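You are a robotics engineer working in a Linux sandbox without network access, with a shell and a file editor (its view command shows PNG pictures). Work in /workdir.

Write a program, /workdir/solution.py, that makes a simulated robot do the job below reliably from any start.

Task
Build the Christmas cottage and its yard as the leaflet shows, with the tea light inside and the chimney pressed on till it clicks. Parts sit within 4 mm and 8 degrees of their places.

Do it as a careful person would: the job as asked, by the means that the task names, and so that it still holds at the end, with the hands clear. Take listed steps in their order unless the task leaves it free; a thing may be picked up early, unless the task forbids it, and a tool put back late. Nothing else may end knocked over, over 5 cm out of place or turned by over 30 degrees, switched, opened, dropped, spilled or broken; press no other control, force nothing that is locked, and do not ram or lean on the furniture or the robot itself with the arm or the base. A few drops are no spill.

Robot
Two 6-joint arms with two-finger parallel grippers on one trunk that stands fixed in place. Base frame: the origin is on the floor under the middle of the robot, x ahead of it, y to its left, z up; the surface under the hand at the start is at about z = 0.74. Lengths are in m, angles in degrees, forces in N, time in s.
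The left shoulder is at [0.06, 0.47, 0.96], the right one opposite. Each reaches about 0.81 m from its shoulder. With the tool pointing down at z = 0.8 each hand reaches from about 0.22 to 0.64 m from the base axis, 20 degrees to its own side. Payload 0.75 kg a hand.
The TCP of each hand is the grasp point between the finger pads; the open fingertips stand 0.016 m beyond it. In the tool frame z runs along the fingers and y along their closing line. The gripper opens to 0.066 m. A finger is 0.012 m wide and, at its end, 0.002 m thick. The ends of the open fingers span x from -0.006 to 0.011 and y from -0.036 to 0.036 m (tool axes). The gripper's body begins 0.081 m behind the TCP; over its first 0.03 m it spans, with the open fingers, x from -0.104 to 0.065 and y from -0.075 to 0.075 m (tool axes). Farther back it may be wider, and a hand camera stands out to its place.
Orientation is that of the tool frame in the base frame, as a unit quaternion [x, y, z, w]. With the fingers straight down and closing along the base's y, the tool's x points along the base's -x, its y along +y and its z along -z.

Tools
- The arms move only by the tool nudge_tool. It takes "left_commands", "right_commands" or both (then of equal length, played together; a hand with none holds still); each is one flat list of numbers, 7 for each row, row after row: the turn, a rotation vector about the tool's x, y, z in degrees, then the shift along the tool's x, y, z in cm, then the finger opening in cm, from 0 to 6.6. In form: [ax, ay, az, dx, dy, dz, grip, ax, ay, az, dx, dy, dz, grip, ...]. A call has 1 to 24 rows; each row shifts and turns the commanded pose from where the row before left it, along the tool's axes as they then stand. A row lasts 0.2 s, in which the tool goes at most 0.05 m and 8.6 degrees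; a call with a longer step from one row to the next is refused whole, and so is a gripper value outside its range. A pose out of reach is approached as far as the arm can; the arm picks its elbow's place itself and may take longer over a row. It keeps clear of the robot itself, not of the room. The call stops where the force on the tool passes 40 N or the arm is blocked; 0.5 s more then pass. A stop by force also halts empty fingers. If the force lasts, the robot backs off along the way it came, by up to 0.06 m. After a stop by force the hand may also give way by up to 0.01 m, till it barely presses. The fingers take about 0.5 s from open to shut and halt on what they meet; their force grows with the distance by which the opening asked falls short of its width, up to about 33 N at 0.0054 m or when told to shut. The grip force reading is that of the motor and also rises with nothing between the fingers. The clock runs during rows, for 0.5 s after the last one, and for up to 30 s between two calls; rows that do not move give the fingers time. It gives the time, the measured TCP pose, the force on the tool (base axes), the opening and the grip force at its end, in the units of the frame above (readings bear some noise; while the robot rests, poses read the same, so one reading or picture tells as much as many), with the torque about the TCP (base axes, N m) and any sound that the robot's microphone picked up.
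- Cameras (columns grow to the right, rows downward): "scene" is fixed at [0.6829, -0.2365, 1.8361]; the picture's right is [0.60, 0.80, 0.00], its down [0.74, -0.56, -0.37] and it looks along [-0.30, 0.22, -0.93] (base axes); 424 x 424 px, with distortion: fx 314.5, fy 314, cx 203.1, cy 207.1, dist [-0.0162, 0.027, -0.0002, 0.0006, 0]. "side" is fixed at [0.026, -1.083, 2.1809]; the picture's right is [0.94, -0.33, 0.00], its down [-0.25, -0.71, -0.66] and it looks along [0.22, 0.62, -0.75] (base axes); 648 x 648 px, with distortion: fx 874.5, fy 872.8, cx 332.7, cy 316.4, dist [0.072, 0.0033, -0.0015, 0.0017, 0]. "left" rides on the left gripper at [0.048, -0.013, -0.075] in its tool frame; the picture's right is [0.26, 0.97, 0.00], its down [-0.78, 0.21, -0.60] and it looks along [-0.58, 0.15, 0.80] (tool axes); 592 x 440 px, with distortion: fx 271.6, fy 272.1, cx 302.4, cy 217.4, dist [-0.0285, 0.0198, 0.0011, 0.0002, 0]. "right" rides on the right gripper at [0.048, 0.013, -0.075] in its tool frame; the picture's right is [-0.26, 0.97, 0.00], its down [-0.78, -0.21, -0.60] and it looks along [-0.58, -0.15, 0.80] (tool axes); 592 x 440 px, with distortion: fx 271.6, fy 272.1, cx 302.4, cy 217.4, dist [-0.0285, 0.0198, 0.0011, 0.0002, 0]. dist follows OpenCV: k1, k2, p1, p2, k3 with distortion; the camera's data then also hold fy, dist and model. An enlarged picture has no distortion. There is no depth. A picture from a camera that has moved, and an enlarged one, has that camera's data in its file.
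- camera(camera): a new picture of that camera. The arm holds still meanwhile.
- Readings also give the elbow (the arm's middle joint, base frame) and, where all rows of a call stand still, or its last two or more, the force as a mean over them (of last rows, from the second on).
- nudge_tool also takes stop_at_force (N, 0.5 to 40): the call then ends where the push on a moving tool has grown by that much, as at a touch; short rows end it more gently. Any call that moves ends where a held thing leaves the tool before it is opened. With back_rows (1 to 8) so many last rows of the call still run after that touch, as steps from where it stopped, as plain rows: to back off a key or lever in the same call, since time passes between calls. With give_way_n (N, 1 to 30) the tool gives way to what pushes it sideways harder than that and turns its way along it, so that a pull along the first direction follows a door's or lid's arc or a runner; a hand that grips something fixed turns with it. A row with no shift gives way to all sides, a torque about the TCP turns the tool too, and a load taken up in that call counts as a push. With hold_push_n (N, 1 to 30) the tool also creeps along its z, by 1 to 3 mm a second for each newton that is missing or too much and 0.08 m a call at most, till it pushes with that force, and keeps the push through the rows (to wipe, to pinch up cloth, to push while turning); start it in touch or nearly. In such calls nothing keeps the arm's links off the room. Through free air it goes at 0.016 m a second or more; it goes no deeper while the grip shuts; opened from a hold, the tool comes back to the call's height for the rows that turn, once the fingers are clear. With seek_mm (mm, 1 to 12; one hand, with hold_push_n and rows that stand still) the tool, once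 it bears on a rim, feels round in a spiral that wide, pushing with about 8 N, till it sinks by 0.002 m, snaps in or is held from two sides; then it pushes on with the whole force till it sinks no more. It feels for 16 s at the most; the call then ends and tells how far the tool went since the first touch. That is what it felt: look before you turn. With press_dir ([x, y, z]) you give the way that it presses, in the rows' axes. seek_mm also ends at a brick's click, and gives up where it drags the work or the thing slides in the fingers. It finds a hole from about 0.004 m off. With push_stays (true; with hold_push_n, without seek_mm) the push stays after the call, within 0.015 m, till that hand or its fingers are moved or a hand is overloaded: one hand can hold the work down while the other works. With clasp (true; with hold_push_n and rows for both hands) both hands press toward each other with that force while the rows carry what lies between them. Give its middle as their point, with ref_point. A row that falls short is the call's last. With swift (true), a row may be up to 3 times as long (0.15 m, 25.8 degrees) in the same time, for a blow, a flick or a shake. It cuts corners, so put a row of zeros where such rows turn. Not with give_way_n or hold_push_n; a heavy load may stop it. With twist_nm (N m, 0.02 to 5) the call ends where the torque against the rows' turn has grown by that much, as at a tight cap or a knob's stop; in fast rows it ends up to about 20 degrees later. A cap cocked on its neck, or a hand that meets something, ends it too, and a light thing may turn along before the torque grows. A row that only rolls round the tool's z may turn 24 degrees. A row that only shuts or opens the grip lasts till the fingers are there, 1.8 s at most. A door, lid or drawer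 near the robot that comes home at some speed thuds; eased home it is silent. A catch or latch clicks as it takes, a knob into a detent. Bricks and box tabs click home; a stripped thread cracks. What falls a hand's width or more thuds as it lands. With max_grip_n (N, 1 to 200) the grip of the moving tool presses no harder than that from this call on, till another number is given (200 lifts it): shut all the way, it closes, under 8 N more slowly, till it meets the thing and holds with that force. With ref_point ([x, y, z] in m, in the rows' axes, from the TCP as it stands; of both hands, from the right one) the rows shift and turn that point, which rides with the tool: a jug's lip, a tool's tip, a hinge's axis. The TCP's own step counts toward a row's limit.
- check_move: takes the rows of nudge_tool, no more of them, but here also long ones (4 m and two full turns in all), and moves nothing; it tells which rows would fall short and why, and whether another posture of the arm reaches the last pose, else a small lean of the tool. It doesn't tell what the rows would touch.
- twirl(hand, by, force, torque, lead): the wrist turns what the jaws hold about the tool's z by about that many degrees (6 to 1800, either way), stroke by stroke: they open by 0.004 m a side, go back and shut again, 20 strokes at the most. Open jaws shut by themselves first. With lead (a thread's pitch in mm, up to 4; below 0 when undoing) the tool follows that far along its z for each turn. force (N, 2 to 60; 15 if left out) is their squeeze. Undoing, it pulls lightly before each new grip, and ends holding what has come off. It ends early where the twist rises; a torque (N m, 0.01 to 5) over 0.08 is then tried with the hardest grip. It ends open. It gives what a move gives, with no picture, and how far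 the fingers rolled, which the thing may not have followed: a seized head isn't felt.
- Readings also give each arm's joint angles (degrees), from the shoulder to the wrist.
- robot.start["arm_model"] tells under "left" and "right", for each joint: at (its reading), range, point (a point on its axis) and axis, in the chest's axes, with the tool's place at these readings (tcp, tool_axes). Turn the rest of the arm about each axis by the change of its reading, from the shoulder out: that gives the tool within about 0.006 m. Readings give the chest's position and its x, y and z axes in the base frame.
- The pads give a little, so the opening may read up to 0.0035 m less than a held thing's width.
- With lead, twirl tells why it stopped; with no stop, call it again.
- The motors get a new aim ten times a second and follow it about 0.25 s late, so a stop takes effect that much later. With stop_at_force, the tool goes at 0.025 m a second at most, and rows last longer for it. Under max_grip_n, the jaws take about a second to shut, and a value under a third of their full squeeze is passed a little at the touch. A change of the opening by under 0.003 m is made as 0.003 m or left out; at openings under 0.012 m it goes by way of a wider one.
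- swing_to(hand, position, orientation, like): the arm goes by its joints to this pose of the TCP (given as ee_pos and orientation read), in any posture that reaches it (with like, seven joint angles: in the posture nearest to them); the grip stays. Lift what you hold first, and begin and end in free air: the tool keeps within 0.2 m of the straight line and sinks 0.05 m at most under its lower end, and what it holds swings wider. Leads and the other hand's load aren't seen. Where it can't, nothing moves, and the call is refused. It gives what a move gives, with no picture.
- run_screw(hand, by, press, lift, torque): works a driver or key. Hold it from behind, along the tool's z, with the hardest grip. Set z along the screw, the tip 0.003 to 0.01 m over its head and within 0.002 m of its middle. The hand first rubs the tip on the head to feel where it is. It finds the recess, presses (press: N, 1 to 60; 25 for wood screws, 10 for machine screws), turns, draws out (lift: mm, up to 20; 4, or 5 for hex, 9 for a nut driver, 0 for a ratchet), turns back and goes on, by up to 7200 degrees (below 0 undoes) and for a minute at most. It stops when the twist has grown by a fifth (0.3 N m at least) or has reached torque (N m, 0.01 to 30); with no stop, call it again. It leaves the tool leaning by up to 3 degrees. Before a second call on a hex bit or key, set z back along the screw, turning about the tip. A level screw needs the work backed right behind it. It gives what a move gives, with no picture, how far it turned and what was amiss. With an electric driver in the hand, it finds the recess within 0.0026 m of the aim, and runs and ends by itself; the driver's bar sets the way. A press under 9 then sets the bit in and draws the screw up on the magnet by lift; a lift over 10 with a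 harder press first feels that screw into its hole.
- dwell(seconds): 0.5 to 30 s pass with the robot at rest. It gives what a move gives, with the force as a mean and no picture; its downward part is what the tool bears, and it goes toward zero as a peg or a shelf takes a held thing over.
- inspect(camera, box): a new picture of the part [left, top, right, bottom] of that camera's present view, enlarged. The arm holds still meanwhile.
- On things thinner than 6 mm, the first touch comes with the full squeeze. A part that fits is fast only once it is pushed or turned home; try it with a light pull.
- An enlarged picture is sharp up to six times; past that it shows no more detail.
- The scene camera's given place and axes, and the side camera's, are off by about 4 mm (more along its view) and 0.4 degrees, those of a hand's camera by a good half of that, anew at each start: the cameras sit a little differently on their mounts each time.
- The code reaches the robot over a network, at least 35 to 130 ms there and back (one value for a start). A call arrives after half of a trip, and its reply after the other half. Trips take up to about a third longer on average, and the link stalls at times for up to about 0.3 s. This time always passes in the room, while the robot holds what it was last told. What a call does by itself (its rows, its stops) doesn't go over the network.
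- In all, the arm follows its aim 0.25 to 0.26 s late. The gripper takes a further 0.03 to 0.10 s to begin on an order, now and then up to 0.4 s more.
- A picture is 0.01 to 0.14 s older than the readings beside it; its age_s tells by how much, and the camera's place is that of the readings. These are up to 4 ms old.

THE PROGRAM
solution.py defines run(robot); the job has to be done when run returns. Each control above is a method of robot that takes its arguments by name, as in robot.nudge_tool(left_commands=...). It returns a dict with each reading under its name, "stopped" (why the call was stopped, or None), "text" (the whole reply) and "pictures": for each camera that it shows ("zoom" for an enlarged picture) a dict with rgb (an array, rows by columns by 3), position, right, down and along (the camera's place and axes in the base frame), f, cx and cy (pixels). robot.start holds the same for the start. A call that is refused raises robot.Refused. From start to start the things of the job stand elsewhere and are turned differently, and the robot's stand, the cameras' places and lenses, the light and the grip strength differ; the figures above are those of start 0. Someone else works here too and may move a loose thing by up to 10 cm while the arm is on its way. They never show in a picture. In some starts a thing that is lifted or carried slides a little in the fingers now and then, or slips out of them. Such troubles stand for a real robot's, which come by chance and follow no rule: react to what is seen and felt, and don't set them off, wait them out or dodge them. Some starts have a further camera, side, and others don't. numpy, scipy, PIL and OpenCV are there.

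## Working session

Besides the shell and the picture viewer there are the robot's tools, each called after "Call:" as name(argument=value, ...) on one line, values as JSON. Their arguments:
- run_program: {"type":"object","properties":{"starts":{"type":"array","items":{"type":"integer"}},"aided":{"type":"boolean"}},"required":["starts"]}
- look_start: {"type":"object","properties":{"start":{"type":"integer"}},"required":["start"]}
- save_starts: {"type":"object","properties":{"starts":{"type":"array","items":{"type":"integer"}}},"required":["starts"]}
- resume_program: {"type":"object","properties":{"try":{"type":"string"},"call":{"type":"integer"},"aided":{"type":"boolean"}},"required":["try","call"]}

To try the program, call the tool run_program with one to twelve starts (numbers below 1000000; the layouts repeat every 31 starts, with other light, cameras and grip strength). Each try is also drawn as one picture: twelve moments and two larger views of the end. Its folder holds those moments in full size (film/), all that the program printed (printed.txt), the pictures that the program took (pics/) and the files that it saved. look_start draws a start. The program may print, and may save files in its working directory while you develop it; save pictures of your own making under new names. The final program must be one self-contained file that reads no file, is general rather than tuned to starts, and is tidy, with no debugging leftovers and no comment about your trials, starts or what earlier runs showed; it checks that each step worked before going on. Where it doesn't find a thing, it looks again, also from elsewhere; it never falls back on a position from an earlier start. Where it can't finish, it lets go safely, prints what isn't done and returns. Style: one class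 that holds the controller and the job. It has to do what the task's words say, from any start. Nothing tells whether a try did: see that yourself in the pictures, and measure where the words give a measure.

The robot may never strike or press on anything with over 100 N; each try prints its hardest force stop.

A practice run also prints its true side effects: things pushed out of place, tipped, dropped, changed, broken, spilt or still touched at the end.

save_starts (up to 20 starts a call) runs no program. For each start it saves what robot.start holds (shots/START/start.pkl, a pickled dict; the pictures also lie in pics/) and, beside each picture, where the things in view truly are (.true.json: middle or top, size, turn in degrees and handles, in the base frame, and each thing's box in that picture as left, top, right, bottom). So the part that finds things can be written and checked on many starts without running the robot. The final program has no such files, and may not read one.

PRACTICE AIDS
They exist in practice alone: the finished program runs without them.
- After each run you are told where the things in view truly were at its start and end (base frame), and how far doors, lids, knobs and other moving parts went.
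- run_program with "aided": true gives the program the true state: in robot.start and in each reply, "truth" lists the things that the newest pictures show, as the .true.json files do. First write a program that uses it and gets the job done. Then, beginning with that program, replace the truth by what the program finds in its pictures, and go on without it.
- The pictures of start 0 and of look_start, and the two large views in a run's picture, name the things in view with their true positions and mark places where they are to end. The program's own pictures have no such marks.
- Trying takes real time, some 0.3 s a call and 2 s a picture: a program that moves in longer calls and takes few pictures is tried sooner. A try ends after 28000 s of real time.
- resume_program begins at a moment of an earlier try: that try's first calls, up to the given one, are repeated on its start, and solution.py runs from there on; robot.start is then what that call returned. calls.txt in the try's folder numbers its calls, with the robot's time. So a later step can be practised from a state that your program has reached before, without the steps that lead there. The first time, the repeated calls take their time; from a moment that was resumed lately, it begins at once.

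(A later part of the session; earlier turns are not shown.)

```bash
cd /workdir && cat src/d_control.py
```

```text
# ---------------------------------------------------------------- the controller and the job

SAG = np.array([[0, 1.45, 0.45, 0, 0.1, 0], [0, 2, 1, 0, 0, 0]]) * DEG                  # at half a metre's reach, and per metre
PLAY = np.array([[0.16, 1.25, 0.4, 0.04, 0.15, 0.12], [0, 1.5, 0.3, 0, 0, 0]]) * DEG  # half the dead band, likewise
BREAKAWAY = np.array([0.15, 0.1, 0.3, 0.3, 0.4, 0.3]) * DEG                           # the step that takes up all the play
SCATTER = np.array([0.05, 0.17, 0.3, 0.1, 0.18, 0.1]) * DEG                           # of the lag, from move to move
STIFFNESS = np.array([43, 265, 227, 10, 37, 10])                                      # N m per radian
OFFSETS, STAND, LOCAL, MOUNT = (slice(start, start + 6) for start in range(0, 24, 6))
LOCAL_SPREAD = spread_of(1.5, 0.35)
SEATED = spread_of((0.6, 0.6, 0.3), (0.7, 0.7, 1.5))
ROUGHLY = spread_of((12, 12, 0.4), (0.05, 0.05, 4))
WIDE = 0.066
TABLE_TOP = 0.74
FINEST = 0.28 * MM                                            # the size of a pixel past which enlarging is of no use
PADS = np.array([3, 0, 8]) * MM                               # the middle of the pads, in the tool frame
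TABLE_GRID = np.stack(np.meshgrid(np.arange(0.1, 1.0, 0.005), np.arange(-0.9, 0.9, 0.005), [TABLE_TOP]), -1)[:, :, 0]
OUTLOOKS = [(0.45, 0.28, 0.42, 55, 12), (0.55, 0.22, 0.36, 60, 25), (0.4, 0.25, 0.33, 68, 35)]  # x, y, distance, angles
BENCH = fixture(box("hand", (-300, 165), (-620, 620), (790, 836), False))             # on which the arms stand
NOWHERE = flat(0, 0, -5000)
HANDOVER_COST = 5
TRIES = 4
ATTITUDES = Rotation.from_quat(np.random.default_rng(0).normal(size=(3000, 4))).as_matrix()


def grip_pose(point, depth, spin, tilt):
    """The tool's pose with a point that far from its fingertips. A positive tilt lowers the hand's camera."""
    rotation = turn(Z * spin * DEG) @ turn(-Y * tilt * DEG) @ DOWN
    return pose(rotation, point - rotation @ [PADS[0], 0, 0.017 - depth])


def eye_pose(arm, target, distance, elevation, azimuth):
    """The tool's pose from which its camera sees a target past the fingers."""
    sight = turn(Z * azimuth * DEG) @ turn(Y * elevation * DEG) @ X
    rotation = turn(Z * (azimuth - 15 * SIDE[arm.hand]) * DEG) @ turn(Y * (elevation - 68) * DEG) @ DOWN
    return pose(rotation, target - sight * distance - rotation @ arm.lens[:3, 3])


def part(entry, holds, turns, spins=(0, 180), play=8):
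    """How a kind of part is handled, from millimetres and degrees.

    entry: how far over its seat it begins to go in; holds: where it may be taken, best first, each as x, z, its
    width there and the distance from the fingertips; turns: in how many ways round it fits; spins: from which
    sides it can be taken; play: the room that is left to each open finger.
    """
    tilts = [sign * tilt for tilt in (10, 20, 30, 45, 60, 75, 90, 105, 120, 135) for sign in (1, -1)] + [0]
    grips = [Record(pose=grip_pose(np.array([x, 0, z]) * MM, depth * MM, spin, tilt), width=width * MM,
                    opening=min((width + 2 * play) * MM, WIDE), cost=min(rank, 1) + ((tilt - 15) / 35) ** 2, rank=rank)
             for rank, (x, z, width, depth) in enumerate(holds) for spin in ((0,) if turns > 4 else spins) for tilt in tilts]
    return Record(entry=entry * MM, grips=sorted(grips, key=lambda grip: grip.cost), turns=turns, round=turns > 4)


PARTS = {
    "post": part(15, [(0, 58, 18, 13), (0, 25, 18, 6)], 1, spins=(0, 90, 180, 270)),
    "gable": part(70, [(0, 88, 4, 13), (-20, 68, 4, 9), (20, 68, 4, 9)], 2),
    "window wall": part(70, [(0, 60, 4, 13), (-30, 62, 4, 9), (30, 62, 4, 9)], 2),
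    "door wall": part(70, [(0, 63, 4, 13), (-30, 62, 4, 9), (30, 62, 4, 9)], 2),
    "roof": part(12, [(0, 55, 14, 6), (-35, 55, 14, 6), (35, 55, 14, 6)], 2),
    "fence": part(12, [(0, 23, 6, 13), (-28, 25, 9, 9), (28, 25, 9, 9)], 2),
    "tea light": part(5, [(0, 13.5, 38, 5), (0, 9, 38, 9)], 24, play=7),
    "chimney": part(12, [(0, 27, 21, 10), (0, 17, 18, 5), (0, 7, 17, 5)], 24),
    "green tree": part(12, [(0, 66, 21, 9), (0, 40, 30, 8), (0, 6.5, 22, 8)], 24, play=10),
    "red tree": part(12, [(0, 52, 21, 9), (0, 32, 29, 8), (0, 6.5, 22, 8)], 24, play=10),
    "pink tree": part(12, [(0, 40, 21, 9), (0, 6.5, 22, 8)], 24, play=10),
    "snowman": part(12, [(0, 39, 23, 10), (0, 15, 32, 8)], 24),
    "lamp": part(12, [(0, 76, 19, 11), (0, 7, 15, 5)], 24),
}
BOARDS = ("base", "board", "rack")
STOCK = {
    "rack": [*[(f"post {index + 1}", "post", (x, -110)) for index, x in enumerate((98, 32, -34, -100))],
             ("gable 1", "gable", (-85, 10)), ("gable 2", "gable", (-85, 85)),
             ("door wall", "door wall", (-65, -50)), ("window wall", "window wall", (65, -50))],
    "board": [("snowman", "snowman", BOARD_HOLES["snowman"]), ("lamp", "lamp", BOARD_HOLES["lamp"]),
              ("fence 1", "fence", (75, -50)), ("fence 2", "fence", (75, -105))],
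}
LOOSE = ("roof", "green tree", "pink tree", "red tree", "tea light", "chimney")
STEPS = [                                                     # in the leaflet's order: the part, on what it goes, and where
    *[(f"post {index + 1}", "base", flat(x, y, 0, 90 * index)) for index, (x, y) in enumerate(SOCKETS)],
    ("tea light", "base", flat(0, 35)),
    ("gable 1", "base", flat(53, 35, 0, 90)), ("gable 2", "base", flat(-53, 35, 0, 90)),
    ("window wall", "base", flat(0, 72)), ("door wall", "base", flat(0, -2)),
    ("roof", "base", flat(0, 35, 62)), ("chimney", "roof", flat(0, 0, 60.5)),
    *[(name, "base", flat(*spot)) for name, spot in YARD_HOLES.items()],
    ("fence 1", "base", flat(-58, -86)), ("fence 2", "base", flat(58, -86)),
]


def stances(kind):
    """The ways in which a thing may rest: rotations, and for each how deep it sits in a hole."""
    if kind in BOARDS + ("roof",):
        ways = [(yaw, 0, 0, 0) for yaw in range(0, 360, 10)]
    else:
        spins, sink = ((0,) if PARTS[kind].round else (0, 90, 180, 270)), -SHAPES[kind].skin[:, 2].min()
        ways = [(yaw, tilt, spin, 0) for yaw in range(0, 360, 20) for tilt in (45, 90, 104, 135) for spin in spins]
        ways += [(yaw, tilt, 0, depth) for yaw in range(0, 360, 360 if PARTS[kind].round else 15)
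                 for tilt, depth in ((0, 0), (0, sink), (180, 0))]
    ways = np.array(ways, float)
    return Rotation.from_euler("ZXZ", ways[:, :3], degrees=True).as_matrix(), ways[:, 3]


def ways_round(frame, turns):
    """The poses that a part with that much symmetry can't be told from; a round one's first has its y axis level."""
    start = np.arctan2(frame[2, 1], frame[2, 0]) / DEG if turns > 4 else 0
    return [frame @ flat(0, 0, 0, start + 360 * index / turns) for index in range(turns)]


def difference(kind, first, second):
    """The twist from one pose of a thing to another, apart from what its symmetry hides."""
    if kind in PARTS and PARTS[kind].round:
        return np.r_[second[:3, 3] - first[:3, 3], turn_of(tip_over(first[:3, 2], second[:3, 2]))]
    return min((twist_between(frame, second) for frame in ways_round(first, PARTS[kind].turns if kind in PARTS else 1)), key=norm)


def backed(tool, distance):
    return shifted(tool, -distance * tool[:3, 2])


def skin_of(item):
    return carry(item.pose, item.shape.skin)


def middle_of(item):
    return carry(item.pose, item.shape.middle)


class Trouble(Exception):
    """A step did not work."""


class Builder:
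    """Keeps one joint estimate of the arms' errors and of all things' poses, and builds the kit by it."""

    def __init__(self, robot):
        self.robot, self.spread, self.things, self.fixed, self.arms = robot, np.zeros((0, 0)), {}, [], {}
        self.moment = 0
        for hand in SIDE:
            slot = self.allot(linalg.block_diag(np.diag((np.array([1, 1.5, 1.5, 1.5, 2.5, 2.5]) * DEG) ** 2),
                                                spread_of(4, 0.4), LOCAL_SPREAD, spread_of(2.5, 0.25)))
            self.arms[hand] = Record(hand=hand, slot=slot, error=np.zeros(24), joints=None, grip=WIDE, load=None)
        self.scene = Record(slot=self.allot(spread_of(6, 0.4)), error=np.zeros(6))
        self.read(robot.start)
        for hand, arm in self.arms.items():
            self.restart(arm)
            arm.lens = inverse(tool_at(hand, arm.joints)) @ view_of(robot.start["pictures"][hand]).pose

    # ------------------------------------------------------------ the estimate

    def allot(self, spread):
        start = len(self.spread)
        self.spread = linalg.block_diag(self.spread, spread)
        return slice(start, len(self.spread))

    def add(self, name, kind, frame, spread, parent=None):
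        item = self.things[name] = thing(kind, frame, name)
        item.slot, item.holder, item.sure, item.done = self.allot(spread), None, parent is not None, False
        self.put(item, frame, spread, parent)
        return item

    def rebind(self, item, slopes, spread):
        """From now on the item's error is these slopes times the other errors, plus one of its own."""
        rows = slopes @ self.spread
        self.spread[item.slot], self.spread[:, item.slot] = rows, rows.T
        self.spread[item.slot, item.slot] = rows @ slopes.T + spread

    def put(self, item, frame, spread, parent=None):
        """Notes that the item stands there, as far as its parent stands where it is thought to."""
        self.rebind(item, self.slopes(parent, frame[:3, 3]), spread)
        item.pose, item.parent = frame, parent

    def loosen(self, item, spread):
        """Allows for a move of the item, and with it of all that stands on it."""
        slopes = np.zeros((len(self.spread), 6))
        for other in self.things.values():
            carrier = other
            while carrier and carrier is not item:
                carrier = carrier.parent
            if carrier:
                slopes[other.slot] = lever(other.pose[:3, 3] - item.pose[:3, 3])
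        self.spread += slopes @ spread @ slopes.T

    def slopes(self, body, point):
        """How the errors move a thing, an arm's tool or nothing, as a twist at that point."""
        result = np.zeros((6, len(self.spread)))
        if body is None:
            return result
        if hasattr(body, "hand"):
            _, points, axes = chain(body.hand, body.joints + body.error[OFFSETS])
            result[:, body.slot.start:body.slot.start + 18] = np.c_[
                np.c_[np.cross(axes, point - points), axes].T, lever(point - points[0]), lever(point - body.tool[:3, 3])]
            return result
        result = self.slopes(body.holder, point)
        if body.slot:
            result[:, body.slot] = lever(point - body.pose[:3, 3]) @ both(body.holder.tool[:3, :3] if body.holder else np.eye(3))
        return result

    def camera_slopes(self, shot, point):
        result = self.slopes(shot.arm, point)
        reach = lever(point - shot.views[0].pose[:3, 3])
        if shot.arm:
            result[:, shot.arm.slot.stop - 6:shot.arm.slot.stop] = reach @ both(shot.arm.tool[:3, :3])
        else:
            result[:, self.scene.slot] = reach
        return result

    def correct(self, slopes, expected, change, left):
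        """Takes in a measurement: it changed something that had covariance `expected`, and `left` remains."""
        gain = self.spread @ slopes.T @ np.linalg.inv(expected)
        self.spread -= gain @ (expected - left) @ gain.T
        self.spread = (self.spread + self.spread.T) / 2
        change = gain @ change
        for body in [*self.arms.values(), self.scene]:
            body.error = body.error + change[body.slot]
        for item in self.things.values():
            if item.holder:
                item.hold = twisted(item.hold, difference(item.kind, item.hold, twisted(item.hold, change[item.slot])))
            else:
                item.pose = twisted(item.pose, change[item.slot])
        self.refresh()

    def stand(self, arm):
        foot = pose(None, shoulder(arm.hand))
        return twisted(foot, arm.error[STAND]) @ inverse(foot)

    def true_tool(self, arm, joints):
        return twisted(self.stand(arm) @ tool_at(arm.hand, joints + arm.error[OFFSETS]), arm.error[LOCAL])

    def joints_to(self, arm, tool):
        """What the joints read when the tool truly is there, or None where it can't be."""
        joints = joints_for(arm.hand, inverse(self.stand(arm)) @ twisted(tool, -arm.error[LOCAL]))
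        return None if joints is None else joints - arm.error[OFFSETS]

    def refresh(self):
        for arm in self.arms.values():
            arm.tool = self.true_tool(arm, arm.joints)
            if arm.load:
                arm.load.pose = arm.tool @ arm.load.hold

    def note_joints(self, arm, reading):
        """Takes in a pose reading. What was known of the arm's local error fades as it moves on."""
        joints = joints_for(arm.hand, reading)
        if arm.joints is not None:
            keep = np.exp(-norm(joints - arm.joints) / 0.8)
            local = slice(arm.slot.start + LOCAL.start, arm.slot.start + LOCAL.stop)
            arm.error[LOCAL] *= keep
            self.spread[local] *= keep
            self.spread[:, local] *= keep
            self.spread[local, local] += (1 - keep ** 2) * LOCAL_SPREAD
        arm.joints = joints

    def read(self, reply):
        for hand, arm in self.arms.items():
            self.note_joints(arm, pose(Rotation.from_quat(reply[hand + "_orientation"]).as_matrix(), reply[hand + "_ee_pos"]))
            arm.opening = reply[hand + "_opening"]
        self.moment += 1
        self.refresh()
        return reply

    # ------------------------------------------------------------ looking

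    def shoot(self, camera, box=None):
        reply = self.robot.inspect(camera=camera, box=box) if box else self.robot.camera(camera=camera)
        view = view_of(reply["pictures"]["zoom" if box else camera])
        shot = Record(camera=camera, arm=self.arms.get(camera), views=[view], given=view.pose, moment=self.moment)
        if shot.arm:
            self.note_joints(shot.arm, view.pose @ inverse(shot.arm.lens))
            self.refresh()
        return self.aimed(shot)

    def aimed(self, shot):
        """Gives the shot's views the camera's pose and the hands' poses as they are now thought to have been."""
        for view in shot.views:
            if not shot.arm:
                view.pose = twisted(shot.given, self.scene.error)
            if shot.moment == self.moment:
                view.hands = [piece for arm in self.arms.values() for piece in (
                    fingers(arm.tool, arm.opening) if arm is shot.arm else arm_things(arm.hand, arm.tool, arm.opening))]
                if shot.arm:
                    view.pose = shot.arm.tool @ twisted(shot.arm.lens, shot.arm.error[MOUNT])
        return shot

    def enlarge(self, shot, points):
        """Adds an enlarged picture of those points to the shot."""
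        view = shot.views[0]
        pixels = np.clip(project(view, points), 0, view.size - 1)
        finest = FINEST * view.focal[0] / norm(points.mean(0) - view.pose[:3, 3])
        size = view.size * np.clip(((np.ptp(pixels, axis=0) + 24) / view.size).max(), np.clip(finest, 1 / 6, 1), 1)
        corner = np.clip((pixels.min(0) + pixels.max(0) - size) / 2, 0, view.size - size)
        shot.views += self.shoot(shot.camera, [int(edge) for edge in (*corner, *(corner + size))]).views
        return self.aimed(shot)

    def others(self, *spared):
        """The room and all things but these."""
        return [item for item in self.things.values() if not any(item is other for other in spared)] + self.fixed

    def fit(self, shot, targets, others=None):
        """Finds the edges of some things in the shot, near where they are expected."""
        others, views = others or self.others(*targets), self.aimed(shot).views
        slopes = np.vstack([self.slopes(item, item.pose[:3, 3]) - self.camera_slopes(shot, item.pose[:3, 3])
                            for item in targets])
        expected = slopes @ self.spread @ slopes.T + np.kron(np.eye(len(targets)), spread_of(0.15, 0.1))
        start = search(views[0], others, targets, expected)
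        start = align(views[:1], others, targets, expected, start, (7, 4)).change
        result = align(views, others, targets, expected, start, (5, 2.5) if len(views) > 1 else (2.5,))
        result.slopes, result.expected, result.share = slopes, expected, (result.found + 4) / (result.seen + 4)
        return result

    def observe(self, shot, targets, others=None):
        """Corrects the estimate by the things that show where expected; gives the share of their edges that is found."""
        shares, whole = {}, 0
        while targets:
            result = self.fit(shot, targets, others)
            shares.update({item.name: share for item, share, seen in zip(targets, result.share, result.seen) if seen >= 12})
            amiss, whole = result.share < 0.48, max(whole, result.seen.sum())
            if not amiss.any() and result.found.sum() >= max(15, 0.35 * whole):
                self.correct(result.slopes, result.expected, result.change, result.spread)
                self.aimed(shot)
                return shares
            targets = [item for item, bad, seen in zip(targets, amiss, result.seen) if amiss.any() and seen and not bad]
        return dict.fromkeys(shares, 0)

    def calibrate(self, arm):
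        """Finds how the hand's camera sits, from the open fingertips in its picture."""
        shot = self.shoot(arm.hand)
        shot.moment, shot.views[0].hands = None, []
        tips = [thing(kind, arm.tool @ pose(None, side * Y * arm.opening / 2))
                for kind, side in (("fingertip", 1), ("other fingertip", -1))]
        for tip in tips:
            tip.holder, tip.slot = arm, None
        self.observe(shot, tips, [thing("backdrop", arm.tool)])

    # ------------------------------------------------------------ moving

    def send(self, arm, aims, rest=0, **options):
        """Plays one row for each of these joint aims, then some that stand still."""
        rows = []
        for joints in aims:
            step = inverse(arm.command) @ tool_at(arm.hand, joints)
            rows.append(np.round(np.r_[turn_of(step[:3, :3]) / DEG, step[:3, 3] * 100], 2))
            arm.command, arm.aim = arm.command @ pose(turn(rows[-1][:3] * DEG), rows[-1][3:] / 100), joints
        rows = [[*map(float, row), round(arm.grip * 100, 2)] for row in rows + [np.zeros(6)] * rest]
        for start in range(0, len(rows), 24):
            reply = self.read(self.robot.nudge_tool(**{arm.hand + "_commands": sum(rows[start:start + 24], [])}, **options))
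            if reply["stopped"]:
                self.restart(arm)
                break
        for other in self.arms.values():
            if other.load and other.opening < 1 * MM:
                item = self.unload(other, spread_of(20, 20))
                item.sure, item.pose = False, pose(item.pose[:3, :3], [*item.pose[:2, 3], TABLE_TOP])
                raise Trouble(f"the {item.name} slipped out of the fingers")
        return reply

    def unload(self, arm, spread, parent=None):
        item = arm.load
        item.holder = arm.load = None
        self.put(item, item.pose, spread, parent)
        return item

    def restart(self, arm):
        """At the start and after a stop, the robot's command is about where the tool is."""
        arm.aim, arm.command = arm.joints, tool_at(arm.hand, arm.joints)
        arm.bias, arm.doubt, arm.synced = np.zeros(6), np.full(6, DEG ** 2), False

    def swing(self, arm, goal):
        """Takes the arm through free air to a pose, after which the robot's command is exactly known."""
        joints = joints_for(arm.hand, goal)
        self.read(self.robot.swing_to(hand=arm.hand, position=goal[:3, 3].tolist(), like=np.insert(joints / DEG, 2, 0).tolist(),
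                                      orientation=Rotation.from_matrix(goal[:3, :3]).as_quat().tolist()))
        arm.aim, arm.command, arm.bias, arm.synced = joints, goal, np.zeros(6), True

    def follow(self, arm, path, pace=0.035, rest=1, free=True, **options):
        """Takes the joints' readings along a path, making up for their sag and play; in free air it learns the rest."""
        aims, aim, last, first = [], arm.aim, arm.joints, arm.joints
        for joints in path:
            reach = [1, norm((chain(arm.hand, joints)[1][4] - shoulder(arm.hand))[:2]) - 0.5]
            way = np.clip((joints - last) / BREAKAWAY, -1, 1)
            goal = joints - arm.bias - reach @ SAG + way * (reach @ PLAY)
            step = twist_between(tool_at(arm.hand, aim), tool_at(arm.hand, goal))
            count = int(max(norm(step[:3]) / pace, norm(step[3:]) / (7 * DEG), norm(goal - aim) / (12 * DEG))) + 1
            aims += [aim + (goal - aim) * (index + 1) / count for index in range(count)]
            aim, last = goal, joints
        reply = self.send(arm, aims, rest, **options)
        if free and not reply["stopped"]:
            arm.doubt += (0.2 * SCATTER) ** 2 + 4 * SCATTER ** 2 * min(norm(last - first), 1)
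            gain = arm.doubt / (arm.doubt + SCATTER ** 2 + ((1 - np.abs(way)) * (reach @ PLAY)) ** 2)
            arm.bias, arm.doubt = arm.bias + gain * (arm.joints - last), arm.doubt * (1 - gain)
        return reply

    def line(self, arm, start, goal, pace=0.03):
        """The joints' readings along a straight line of the tool."""
        step = twist_between(start, goal)
        count = int(max(norm(step[:3]) / pace, norm(step[3:]) / (6.5 * DEG))) + 1
        path = [self.joints_to(arm, between(start, goal, (index + 1) / count)) for index in range(count)]
        if any(joints is None for joints in path):
            raise Trouble("a place is out of reach")
        return path

    def move(self, arm, goal, pace=0.03, **options):
        return self.follow(arm, self.line(arm, arm.tool, goal, pace), pace * 1.15, **options)

    def press(self, arm, start, force):
        """Bears down with about that force more than at the aim `start`, and with none sideways."""
        tool, points, axes = chain(arm.hand, arm.joints)
        goal = start - force * np.cross(axes, carry(tool, PADS) - points)[:, 2] / STIFFNESS
        count = int(norm(twist_between(arm.command, tool_at(arm.hand, goal))[:3]) / 0.005) + 1
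        return self.send(arm, [arm.aim + (goal - arm.aim) * (index + 1) / count for index in range(count)], 1)

    def set_grip(self, arm, opening, **options):
        arm.grip = float(np.clip(opening, 0, WIDE))
        return self.send(arm, [], 3, **options)
```

```bash
cd /workdir && cat src/e_plan.py src/f_find.py
```

```text
    # ------------------------------------------------------------ planning ways

    def partner(self, arm):
        return next(other for other in self.arms.values() if other is not arm)

    def strain(self, arm, tool):
        """How awkward a posture is: infinite where the arm can't take it."""
        joints = self.joints_to(arm, tool)
        if joints is None or np.any(joints < JOINT_LOW + 6 * DEG) or np.any(joints > JOINT_HIGH - 6 * DEG):
            return np.inf
        _, _, elbow, roll, wrist, _ = joints / DEG
        if elbow < 26 or wrist < 12 or abs(roll) > 120:
            return np.inf
        return (max(55 - elbow, 0) / 20) ** 2 + (max(35 - wrist, 0) / 20) ** 2

    def bulk(self, arm, tool):
        """The arm with its load, were its tool there."""
        load = [thing(arm.load.kind, tool @ arm.load.hold)] if arm.load else []
        return arm_things(arm.hand, tool, max(arm.opening, arm.grip)) + load

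    def obstacles(self, arm):
        other = self.partner(arm)
        return self.others(arm.load) + arm_things(other.hand, other.tool, other.opening)

    def passable(self, arm, path, margin):
        """Whether a path keeps a margin from everything; near its ends the margin is less."""
        obstacles, tools = self.obstacles(arm), [self.true_tool(arm, joints) for joints in path]
        gone = np.cumsum([0] + [norm(twist_between(*pair) * [1, 1, 1, 0.12, 0.12, 0.12]) for pair in zip(tools, tools[1:])])
        ends = [max(gap(self.bulk(arm, tool), obstacles, margin), 0) - 3 * MM for tool in (tools[0], tools[-1])]
        needed = np.minimum(margin, np.minimum(ends[0] + 0.2 * gone, ends[1] + 0.2 * (gone[-1] - gone)))
        return all(gap(self.bulk(arm, tool), obstacles, need) >= need for tool, need in zip(tools, needed) if need > 0)

    def raised(self, arm, tool, height):
        """The way up to a height, drawn in toward the shoulder as far as the reach demands."""
        inward, path = unit((shoulder(arm.hand) - tool[:3, 3]) * [1, 1, 0]), []
        while tool[2, 3] < height:
            tool = shifted(tool, 0.02 * Z)
            options = [shifted(tool, inward * step) for step in np.arange(0, 0.05, 0.004)]
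            tool = next((option for option in options if self.strain(arm, option) < np.inf), None)
            if tool is None:
                break
            path.append(self.joints_to(arm, tool))
        return path

    def route(self, arm, goal, margin):
        """A free path of the joints to a pose of the tool, or None."""
        rest = self.joints_to(arm, self.rest_pose(arm))
        for detour in ([], [rest]):
            for height in (0, 0.88, 0.93, 0.98, 1.03, 1.08):
                path = [arm.joints] + self.raised(arm, arm.tool, height)
                last = self.raised(arm, goal, height)[::-1] + [self.joints_to(arm, goal)]
                for joints in detour + last[:1]:
                    span = joints - path[-1]
                    count = int(max(norm(span[:3]) / (3 * DEG), norm(span[3:]) / (6 * DEG))) + 1
                    path += [path[-1] + span * (index + 1) / count for index in range(count)]
                if self.passable(arm, path + last[1:], margin):
                    return path[1:] + last[1:]
        return None

    def rest_pose(self, arm):
        return pose(DOWN, [0.25, 0.36 * SIDE[arm.hand], 1.04])

    def travel(self, arm, goal, alone=False, room=()):
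        """Takes the tool to a pose. The other arm makes way if it is near the path, or near these further poses."""
        if self.joints_to(arm, goal) is None:
            raise Trouble("a place is out of reach")
        other = self.partner(arm)
        path = self.route(arm, goal, 0.025)
        if not alone and (not path or any(gap(self.bulk(arm, tool), self.bulk(other, other.tool), 0.03) < 0.03
                                          for tool in (goal, *room))):
            self.travel(other, self.rest_pose(other), alone=True)
            path = self.route(arm, goal, 0.025)
        for margin in (0.02, 0.012, 0.005):
            path = path or self.route(arm, goal, margin)
        if not path:
            raise Trouble("there is no free way")
        if self.follow(arm, path, rest=2)["stopped"]:
            raise Trouble("the arm was stopped on its way")

    def settle(self, arm, goal, slack, tries=4):
        """Corrects the tool till its pads are within some slack of their goal."""
        for _ in range(tries):
            error = lever(arm.tool[:3, :3] @ PADS) @ twist_between(arm.tool, goal)
            if norm(error[:3]) < slack and norm(error[3:]) < 1.5 * DEG:
                break
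            self.move(arm, goal)

    def viewpoints(self, arm, items, target, distance, axis=None, busy=(), elevation=35):
        """Poses from which a hand sees some things, if it can be along a level axis, each with its cost."""
        rows = np.vstack([np.c_[carry(item.pose, item.shape.patches[::4, :3]), item.shape.patches[::4, 3:6] @ item.pose[:3, :3].T]
                          for item in items])
        choices, views = [], []
        for azimuth in range(0, 360, 15):
            askew = 0 if axis is None else 2 * (1 - abs(turn(Z * azimuth * DEG)[:, 0] @ unit(axis * [1, 1, 0])))
            for slope in (25, 35, 47, 60):
                for scale in (1, 1.3):
                    tool = eye_pose(arm, target, distance * scale, slope, azimuth)
                    choices.append((self.strain(arm, tool) + askew + ((slope - elevation) / 35) ** 2 + 2 * (scale - 1), tool))
        others = self.others(*map(self.things.get, {item.name for item in items})) + list(busy)
        for cost, tool in sorted(choices, key=lambda choice: choice[0]):
            if cost >= min([view.cost + 1.5 for view in views] + [12]):
                break
            if gap(arm_things(arm.hand, tool, WIDE), others + items, 0.03) >= 0.03:
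                eye = (tool @ arm.lens)[:3, 3]
                rays = rows[:, :3] - eye
                weight = np.maximum(-(unit(rays) * rows[:, 3:]).sum(1), 0) / (0.02 + norm(rows[:, :3] - target))
                hidden = np.average(cast(others, eye, unit(rays))[0] < norm(rays) - 2 * MM, weights=weight + 1e-12)
                views.append(Record(arm=arm, tool=tool, cost=cost + 6 * hidden))
        return views

    def watch_from(self, views, alone=False):
        """Takes a hand to the best of these viewpoints to which there is a way. Gives its arm, or None."""
        for view in sorted(views, key=lambda view: view.cost)[:8]:
            if not alone or self.route(view.arm, view.tool, 0.02):
                view.arm.grip = WIDE
                self.travel(view.arm, view.tool, alone)
                return view.arm
        return None

    # ------------------------------------------------------------ planning grips

    def easiest(self, arm, item, frames, grip, rise, bound=np.inf):
        """Of several poses of a part, the one that is easiest to reach with this grip, as a link of a plan, or None."""
        obstacles, best = self.others(item), None
        tools = [(frame, frame @ grip.pose) for frame in frames]
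        choices = [(self.strain(arm, tool) + (1 + tool[2, 2]) + 4 * tool[2, 1] ** 2, frame, tool)
                   for frame, tool in tools if tool[2, 2] < 0.05 and abs(tool[2, 1]) < 0.5]
        for cost, frame, tool in sorted(choices, key=lambda choice: choice[0]):
            if cost < bound:
                cost += self.strain(arm, shifted(tool, rise * Z))
            for height in (0.003 if item.holder else 0, 0.015, 0.04):
                if cost < bound:
                    pieces, around = arm_things(arm.hand, shifted(tool, height * Z), grip.opening), obstacles + [moved(item, frame)]
                    far = gap(pieces[2:], around, 0.03)
                    near = gap(pieces[:2], around, 0.007) if far > 0.008 else 0
                    cost += (1 - near / 0.007) ** 2 + 2 * (1 - far / 0.03) ** 2 if near > 0.001 else np.inf
            if cost < bound:
                bound, best = cost, Record(arm=arm, grip=grip, frame=frame, cost=cost)
        return best

    def meeting(self, item, giver, taker):
        """How one hand can pass a part to the other: the cost, the part's pose and the taker's grip, or None."""
        def hand(link, grip, back, opening):
            pieces = arm_things(link.arm.hand, backed(grip, back), opening)
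            return pieces[:3] + pieces[4:]

        first, choices = giver.grip.pose, []
        for spin in range(0, 360, 30 if PARTS[item.kind].round else 360):
            second, room = flat(0, 0, 0, spin) @ taker.grip.pose, 0.015
            for back in (0, 0.015, 0.035):
                if room > 0.004:
                    room = gap(hand(giver, first, 0, giver.grip.width), hand(taker, second, back, taker.grip.opening), room)
                if room > 0.004:
                    room = gap(hand(giver, first, back, giver.grip.opening), hand(taker, second, 0, taker.grip.width), room)
            if room > 0.004:
                choices.append((4 * (1 - room / 0.015) ** 2, second))
        best, obstacles = None, self.others(item)
        for cramp, second in sorted(choices, key=lambda choice: choice[0])[:3]:
            pairs = ((giver.arm, first), (taker.arm, second))
            merit = sum(ATTITUDES @ grip[:3, 2] @ [0.25, -0.5 * SIDE[arm.hand], -0.83] for arm, grip in pairs)
            for attitude in ATTITUDES[np.argsort(-merit)[:25]]:
                for place in ((0.33, 0, 1.0), (0.28, 0, 0.93), (0.4, 0, 1.05), (0.33, -0.15, 0.98), (0.33, 0.15, 1.02)):
                    frame = pose(attitude, place - attitude @ item.shape.middle)
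                    cost = cramp + sum(self.strain(arm, backed(frame @ grip, back)) for arm, grip in pairs for back in (0, 0.06))
                    if cost < (best.cost - 0.1 if best else np.inf):
                        bodies = [arm_things(arm.hand, frame @ grip, WIDE) for arm, grip in pairs]
                        if (gap(bodies[0] + bodies[1] + [moved(item, frame)], obstacles, 0.03) >= 0.03
                                and gap(bodies[0][2:], bodies[1][2:], 0.025) >= 0.025):
                            best = Record(cost=cost, frame=frame, grip=Record(**{**vars(taker.grip), "pose": second}))
        return best

    def plan(self, item, seat):
        """The grips, one after the other and by the hands in turn, that take a part from where it is to its seat."""
        kind, arms = PARTS[item.kind], list(self.arms.values())
        sources, seats = ways_round(item.pose, kind.turns if kind.round else 1), ways_round(seat, kind.turns)
        takes, sets, meetings = {}, {}, {}

        def taking(arm, grip):
            if (arm.hand, id(grip)) not in takes:
                takes[arm.hand, id(grip)] = self.easiest(arm, item, sources, grip, 0.04, 12)
            return takes[arm.hand, id(grip)]

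        def setting(arm, grip):
            if (arm.hand, id(grip)) not in sets:
                sets[arm.hand, id(grip)] = self.easiest(arm, item, seats, grip, kind.entry + 0.02, 12)
            return sets[arm.hand, id(grip)]

        def passing(giver, taker):
            if (id(giver), id(taker)) not in meetings:
                meetings[id(giver), id(taker)] = self.meeting(item, giver, taker)
            return meetings[id(giver), id(taker)]

        best, bound = None, np.inf
        held = item.holder and Record(arm=item.holder, cost=0, grip=Record(**{**vars(item.grip), "pose": inverse(item.hold)}))
        for arm, grip in [(held.arm, held.grip)] if held else [(arm, grip) for grip in kind.grips for arm in arms]:
            start = grip.cost < bound and (held or taking(arm, grip))
            end = start and grip.cost + start.cost < bound and setting(arm, grip)
            if end and grip.cost + start.cost + end.cost < bound:
                best, bound = Record(start=start, end=end, meeting=None), grip.cost + start.cost + end.cost
        if best and (held or bound < HANDOVER_COST + 3):
            return best
        starts = [held] if held else [link for grip in kind.grips for arm in arms for link in [taking(arm, grip)] if link]
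        ends = [link for grip in kind.grips if starts and grip.cost < 6 for arm in arms for link in [setting(arm, grip)] if link]
        chains = [(start.cost + HANDOVER_COST + end.cost + end.grip.cost, start, end)
                  for start in starts for end in ends if start.arm is not end.arm]
        aids = {arm.hand: [Record(arm=self.partner(arm), grip=grip) for grip in kind.grips if abs(grip.pose[2, 2]) < 0.6]
                for arm in arms}
        chains += [(start.cost + 2 * HANDOVER_COST + end.cost + end.grip.cost, start, aid, end)
                   for start in sorted(starts, key=lambda link: link.cost)[:3]
                   for end in sorted((link for link in ends if link.arm is start.arm), key=lambda link: link.cost + link.grip.cost)[:3]
                   for aid in aids[start.arm.hand]]
        for cost, *links in sorted(chains, key=lambda links: links[0]):
            if cost > bound - 1 or len(meetings) > 400:
                break
            for giver, taker in zip(links, links[1:]):
                cost = cost + passing(giver, taker).cost if cost < bound and passing(giver, taker) else np.inf
            if cost < bound:
                best, bound = Record(start=links[0], end=links[-1], meeting=passing(*links[:2])), cost
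        return best

    # ------------------------------------------------------------ finding the kit

    def family(self, item):
        """The item and all that stands on it."""
        return [item] + [member for other in self.things.values() if other.parent is item for member in self.family(other)]

    def relocate(self, item, frame, spread, parent=None):
        """Notes that the item, with all that stands on it, is somewhere else."""
        members, change = self.family(item), frame @ inverse(item.pose)
        self.put(item, frame, spread, parent)
        for member in members[1:]:
            self.put(member, change @ member.pose, SEATED, member.parent)

    def measure_table(self, shot):
        """Finds the table's edges, and so the wall to its left."""
        proof = evidence(shot.views[0], [thing("backdrop", flat(550, 0, 520))])
        row, column, plain = cells(proof, TABLE_GRID)
        cost = proof.cost[row, column]
        green = plain & (cost[..., MATERIAL["table"]] < np.minimum(cost[..., MATERIAL["hand"]], 1.4))
        green = ndimage.binary_opening(green, iterations=3)
        (right, top), (left, _) = np.percentile(TABLE_GRID[green][:, 1:] / MM, [0.5, 99.5], axis=0)
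        near = np.percentile(TABLE_GRID[0, green.argmax(1)[green.any(1)], 0], 20) / MM
        self.fixed = [fixture(box("table", (near, 1200), (right, left), (top - 30, top))),
                      fixture(box("snow", (0, 1200), (left + 18, left + 100), (top - 30, top + 600), False)), BENCH]

    def measure_leaflet(self, shot):
        """Rules out the space in which the leaflet stands."""
        proof, table = evidence(shot.views[0], self.others()), self.fixed[0].shape.solids[0]
        row, column, plain = cells(proof, TABLE_GRID)
        white = plain & (proof.gain[row, column, MATERIAL["snow"]] > 0.3) & (outside(table, TABLE_GRID - 0.02 * Z + 0.03 * Y) < 0)
        labels, count = ndimage.label(ndimage.binary_opening(ndimage.binary_closing(white, iterations=2), iterations=3))
        if count:
            near, right, top = TABLE_GRID[labels == 1 + np.bincount(labels.ravel())[1:].argmax()].min(0) / MM
            self.fixed.append(fixture(solid("hand", [(x, y, top + z) for x, z in ((near - 5, 0), (near + 90, 320), (1200, 320), (1200, 0))
                                                     for y in (right - 10, 900)], False)))

    def options(self, item, shots, near=None, reach=0.16):
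        """Where the shots' colours suggest that a thing is: anywhere on the table, or near a point."""
        members, table = self.family(item), self.fixed[0].shape.solids[0]
        proofs = [evidence(view, self.others(*members)) for shot in shots for view in self.aimed(shot).views[1:] or shot.views]
        region = np.c_[table.low[:2], np.minimum(table.high[:2], [0.62 if item.kind in BOARDS else 0.82, 1])]
        if near is not None:
            region = np.clip(near[:2], region[:, 0], region[:, 1])[:, None] + [-reach, reach]
        boards = [] if item.kind in BOARDS else [self.things[name] for name in BOARDS]
        scale, distinct = np.array([1, 1, 2, 0.04, 0.04, 0.04]), []
        for option in likely_poses(proofs, members, self.fixed[:1] + boards, region, stances(item.kind), -1 if boards else -0.2):
            borne = np.all(carry(option.pose, item.shape.middle)[:2] > table.low[:2])
            if borne and option.share > 0.1 and all(norm(difference(item.kind, option.pose, other.pose) * scale) > 0.015 for other in distinct):
                distinct.append(option)
        return distinct

    def find_board(self, item, shots, near=None):
        """Finds the base, the rack or the board; the edges of it and of what stands on it tell which way round it is."""
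        options, best = self.options(item, shots, near), Record(share=0.6, pose=None)
        turned = [option.pose @ flat(0, 0, 0, yaw) for option in options[:2] for yaw in (90, 180, 270)]
        before = item.pose
        for frame in [option.pose for option in options[:4]] + turned + [option.pose for option in options[4:12]]:
            self.relocate(item, frame, ROUGHLY)
            fits = [self.fit(shot, self.family(item)) for shot in shots]
            share = sum(fit.found.sum() for fit in fits) / (sum(fit.seen.sum() for fit in fits) + 30)
            if share > best.share:
                best = Record(share=share, pose=frame)
            if share > 0.72:
                break
        item.sure = best.pose is not None
        self.relocate(item, best.pose if item.sure else before, ROUGHLY)
        for shot in shots * item.sure:
            self.observe(shot, self.family(item))

    def overview(self, *corners):
        """The scene camera's picture, enlarged round these points of the table, or else over each half of it."""
        shot = self.shoot("scene")
        for points in [corners] if corners else [[(x, y * side, 0.76) for x in (0.26, 0.76) for y in (-0.1, 0.6)] for side in (1, -1)]:
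            self.enlarge(shot, np.array(points))
        return shot

    def outlook(self, index):
        """Pictures of the whole table from the scene camera and from both hands, which look from elsewhere each time."""
        for arm in self.arms.values():
            x, y, distance, elevation, azimuth = OUTLOOKS[index % len(OUTLOOKS)]
            side = SIDE[arm.hand]
            tool = eye_pose(arm, np.array([x, y * side, 0.75]), distance, elevation, -azimuth * side)
            if arm.synced:
                self.travel(arm, tool)
            else:
                self.swing(arm, tool)
        return [self.overview(), *map(self.shoot, SIDE)]

    def spot(self, item, shots, wrong=()):
        """Notes where a loose part most likely is, leaving out the places where it was looked for in vain."""
        options = [option for option in self.options(item, shots) if option.share > 0.2
                   and all(norm(carry(option.pose, item.shape.middle) - place) > 0.04 for place in wrong)]
        self.relocate(item, options[0].pose if options else NOWHERE, spread_of(5, 10))
        return bool(options)

    def survey(self):
        """Finds the table, the boards with their stock, and roughly the loose parts."""
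        for arm in self.arms.values():
            self.calibrate(arm)
        for name in BOARDS + LOOSE:
            item = self.add(name, name, NOWHERE, SEATED)
            for member, kind, place in STOCK.get(name, ()):
                self.add(member, kind, NOWHERE @ flat(*place), SEATED, item)
        first = self.overview()
        for index in range(2 * len(OUTLOOKS)):
            shots = self.outlook(index)
            if not self.fixed:
                self.measure_table(shots[0])
            for name in BOARDS:
                if not self.things[name].sure:
                    self.find_board(self.things[name], shots)
            if all(self.things[name].sure for name in BOARDS):
                break
        else:
            raise Trouble("the base, the rack or the board can't be found")
        for shot in shots:
            self.observe(shot, list(self.things.values()))
        self.measure_table(self.aimed(shots[0]))
        self.measure_leaflet(shots[0])
        for name in LOOSE:
            self.spot(self.things[name], shots + [first])

    def pinpoint(self, item):
        """Looks closely from two sides at where a part is thought to be, and finds just how it lies there."""
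        target, shots, axis = middle_of(item), [], None
        box_around = target + lattice(*[(step * (item.shape.radius + 0.02), 1) for step in np.eye(3)]) * [1, 1, 0.6]
        for _ in range(2):
            arm = self.watch_from([view for arm in self.arms.values() if not arm.load
                                   for view in self.viewpoints(arm, [item], target, 0.14 + item.shape.radius, axis, elevation=45)])
            if arm:
                shots.append(self.shoot(arm.hand))
                self.observe(shots[-1], [other for other in self.things.values() if other.sure and other is not item])
                axis = np.cross(Z, target - self.enlarge(shots[-1], box_around).views[0].pose[:3, 3])
        shots.append(self.overview(*box_around))
        views, best = [shot.views[-1] for shot in shots], Record(merit=0.9, pose=None)
        options = self.options(item, shots, target, 0.05)
        for option in options[:5]:
            upright = option.pose[2, 2] > 0.9999
            spread = spread_of((4, 4, 1), (0.7, 0.7, 5)) if upright else spread_of((4, 4, 2), 8)
            fit = align(views, self.others(item), [moved(item, option.pose)], spread, np.zeros(6), (16, 10, 6, 4))
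            share = fit.found[0] / (fit.seen[0] + 10)
            merit = share + option.share * option.score / options[0].score
            self.note("%.2f/%.2f/%.2f" % (option.share, option.score * 1e3, share))
            if merit > best.merit and share > 0.3:
                best = Record(merit=merit, pose=twisted(option.pose, fit.change))
        item.sure = best.pose is not None
        if item.sure:
            self.relocate(item, best.pose, spread_of(2, 3))
        return shots

    def locate(self, item):
        """Finds a part that is loose or has moved: first where it was, then all over the table."""
        wrong = []
        for index in range(2 * len(OUTLOOKS)):
            if item.pose[2, 3] > 0:
                wrong.append(middle_of(item))
                self.pinpoint(item)
                if item.sure:
                    return
            shots = self.outlook(index)
            for shot in shots:
                self.observe(shot, [other for other in self.things.values() if other.sure])
            self.spot(item, shots, wrong[1:] if index % len(OUTLOOKS) else ())
        raise Trouble(f"the {item.name} can't be found")

    def look(self, arms, focus, close=None):
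        """Corrects the estimate by these hands' pictures, enlarged round some points if they are given.

        A thing of the focus that doesn't show where it is expected is looked for around there. Gives those not found.
        """
        shares = {}
        for arm in arms:
            shot = self.shoot(arm.hand)
            if close is not None:
                self.enlarge(shot, close)
            targets = [item for item in self.things.values() if item.sure]
            found = self.observe(shot, targets)
            for size in (3, 9):
                amiss = [item for item in focus if max(found.get(item.name, 1), shares.get(item.name, 0)) < 0.55]
                for item in amiss:
                    self.unsettle(item, size)
                if amiss:
                    found = self.observe(shot, targets)
            shares = {name: max(found.get(name, 0), shares.get(name, 0)) for name in {*found, *shares}}
        return [item.name for item in focus if shares.get(item.name, 1) < 0.55]

    def unsettle(self, item, size):
        """Allows for a thing's having slid by about that many millimetres, in the fingers or on what bears it."""
        if item.holder:
            reach = lever(item.hold[:3, 3] - PADS)
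            self.loosen(item, size ** 2 * reach @ spread_of((1, 0.2, 1), (0.5, 1.5, 0.5)) @ reach.T)
        else:
            self.loosen(item, size ** 2 * (spread_of((1, 1, 0), (0, 0, 0.4)) if item.kind in BOARDS else spread_of(0.7, 1)))
```

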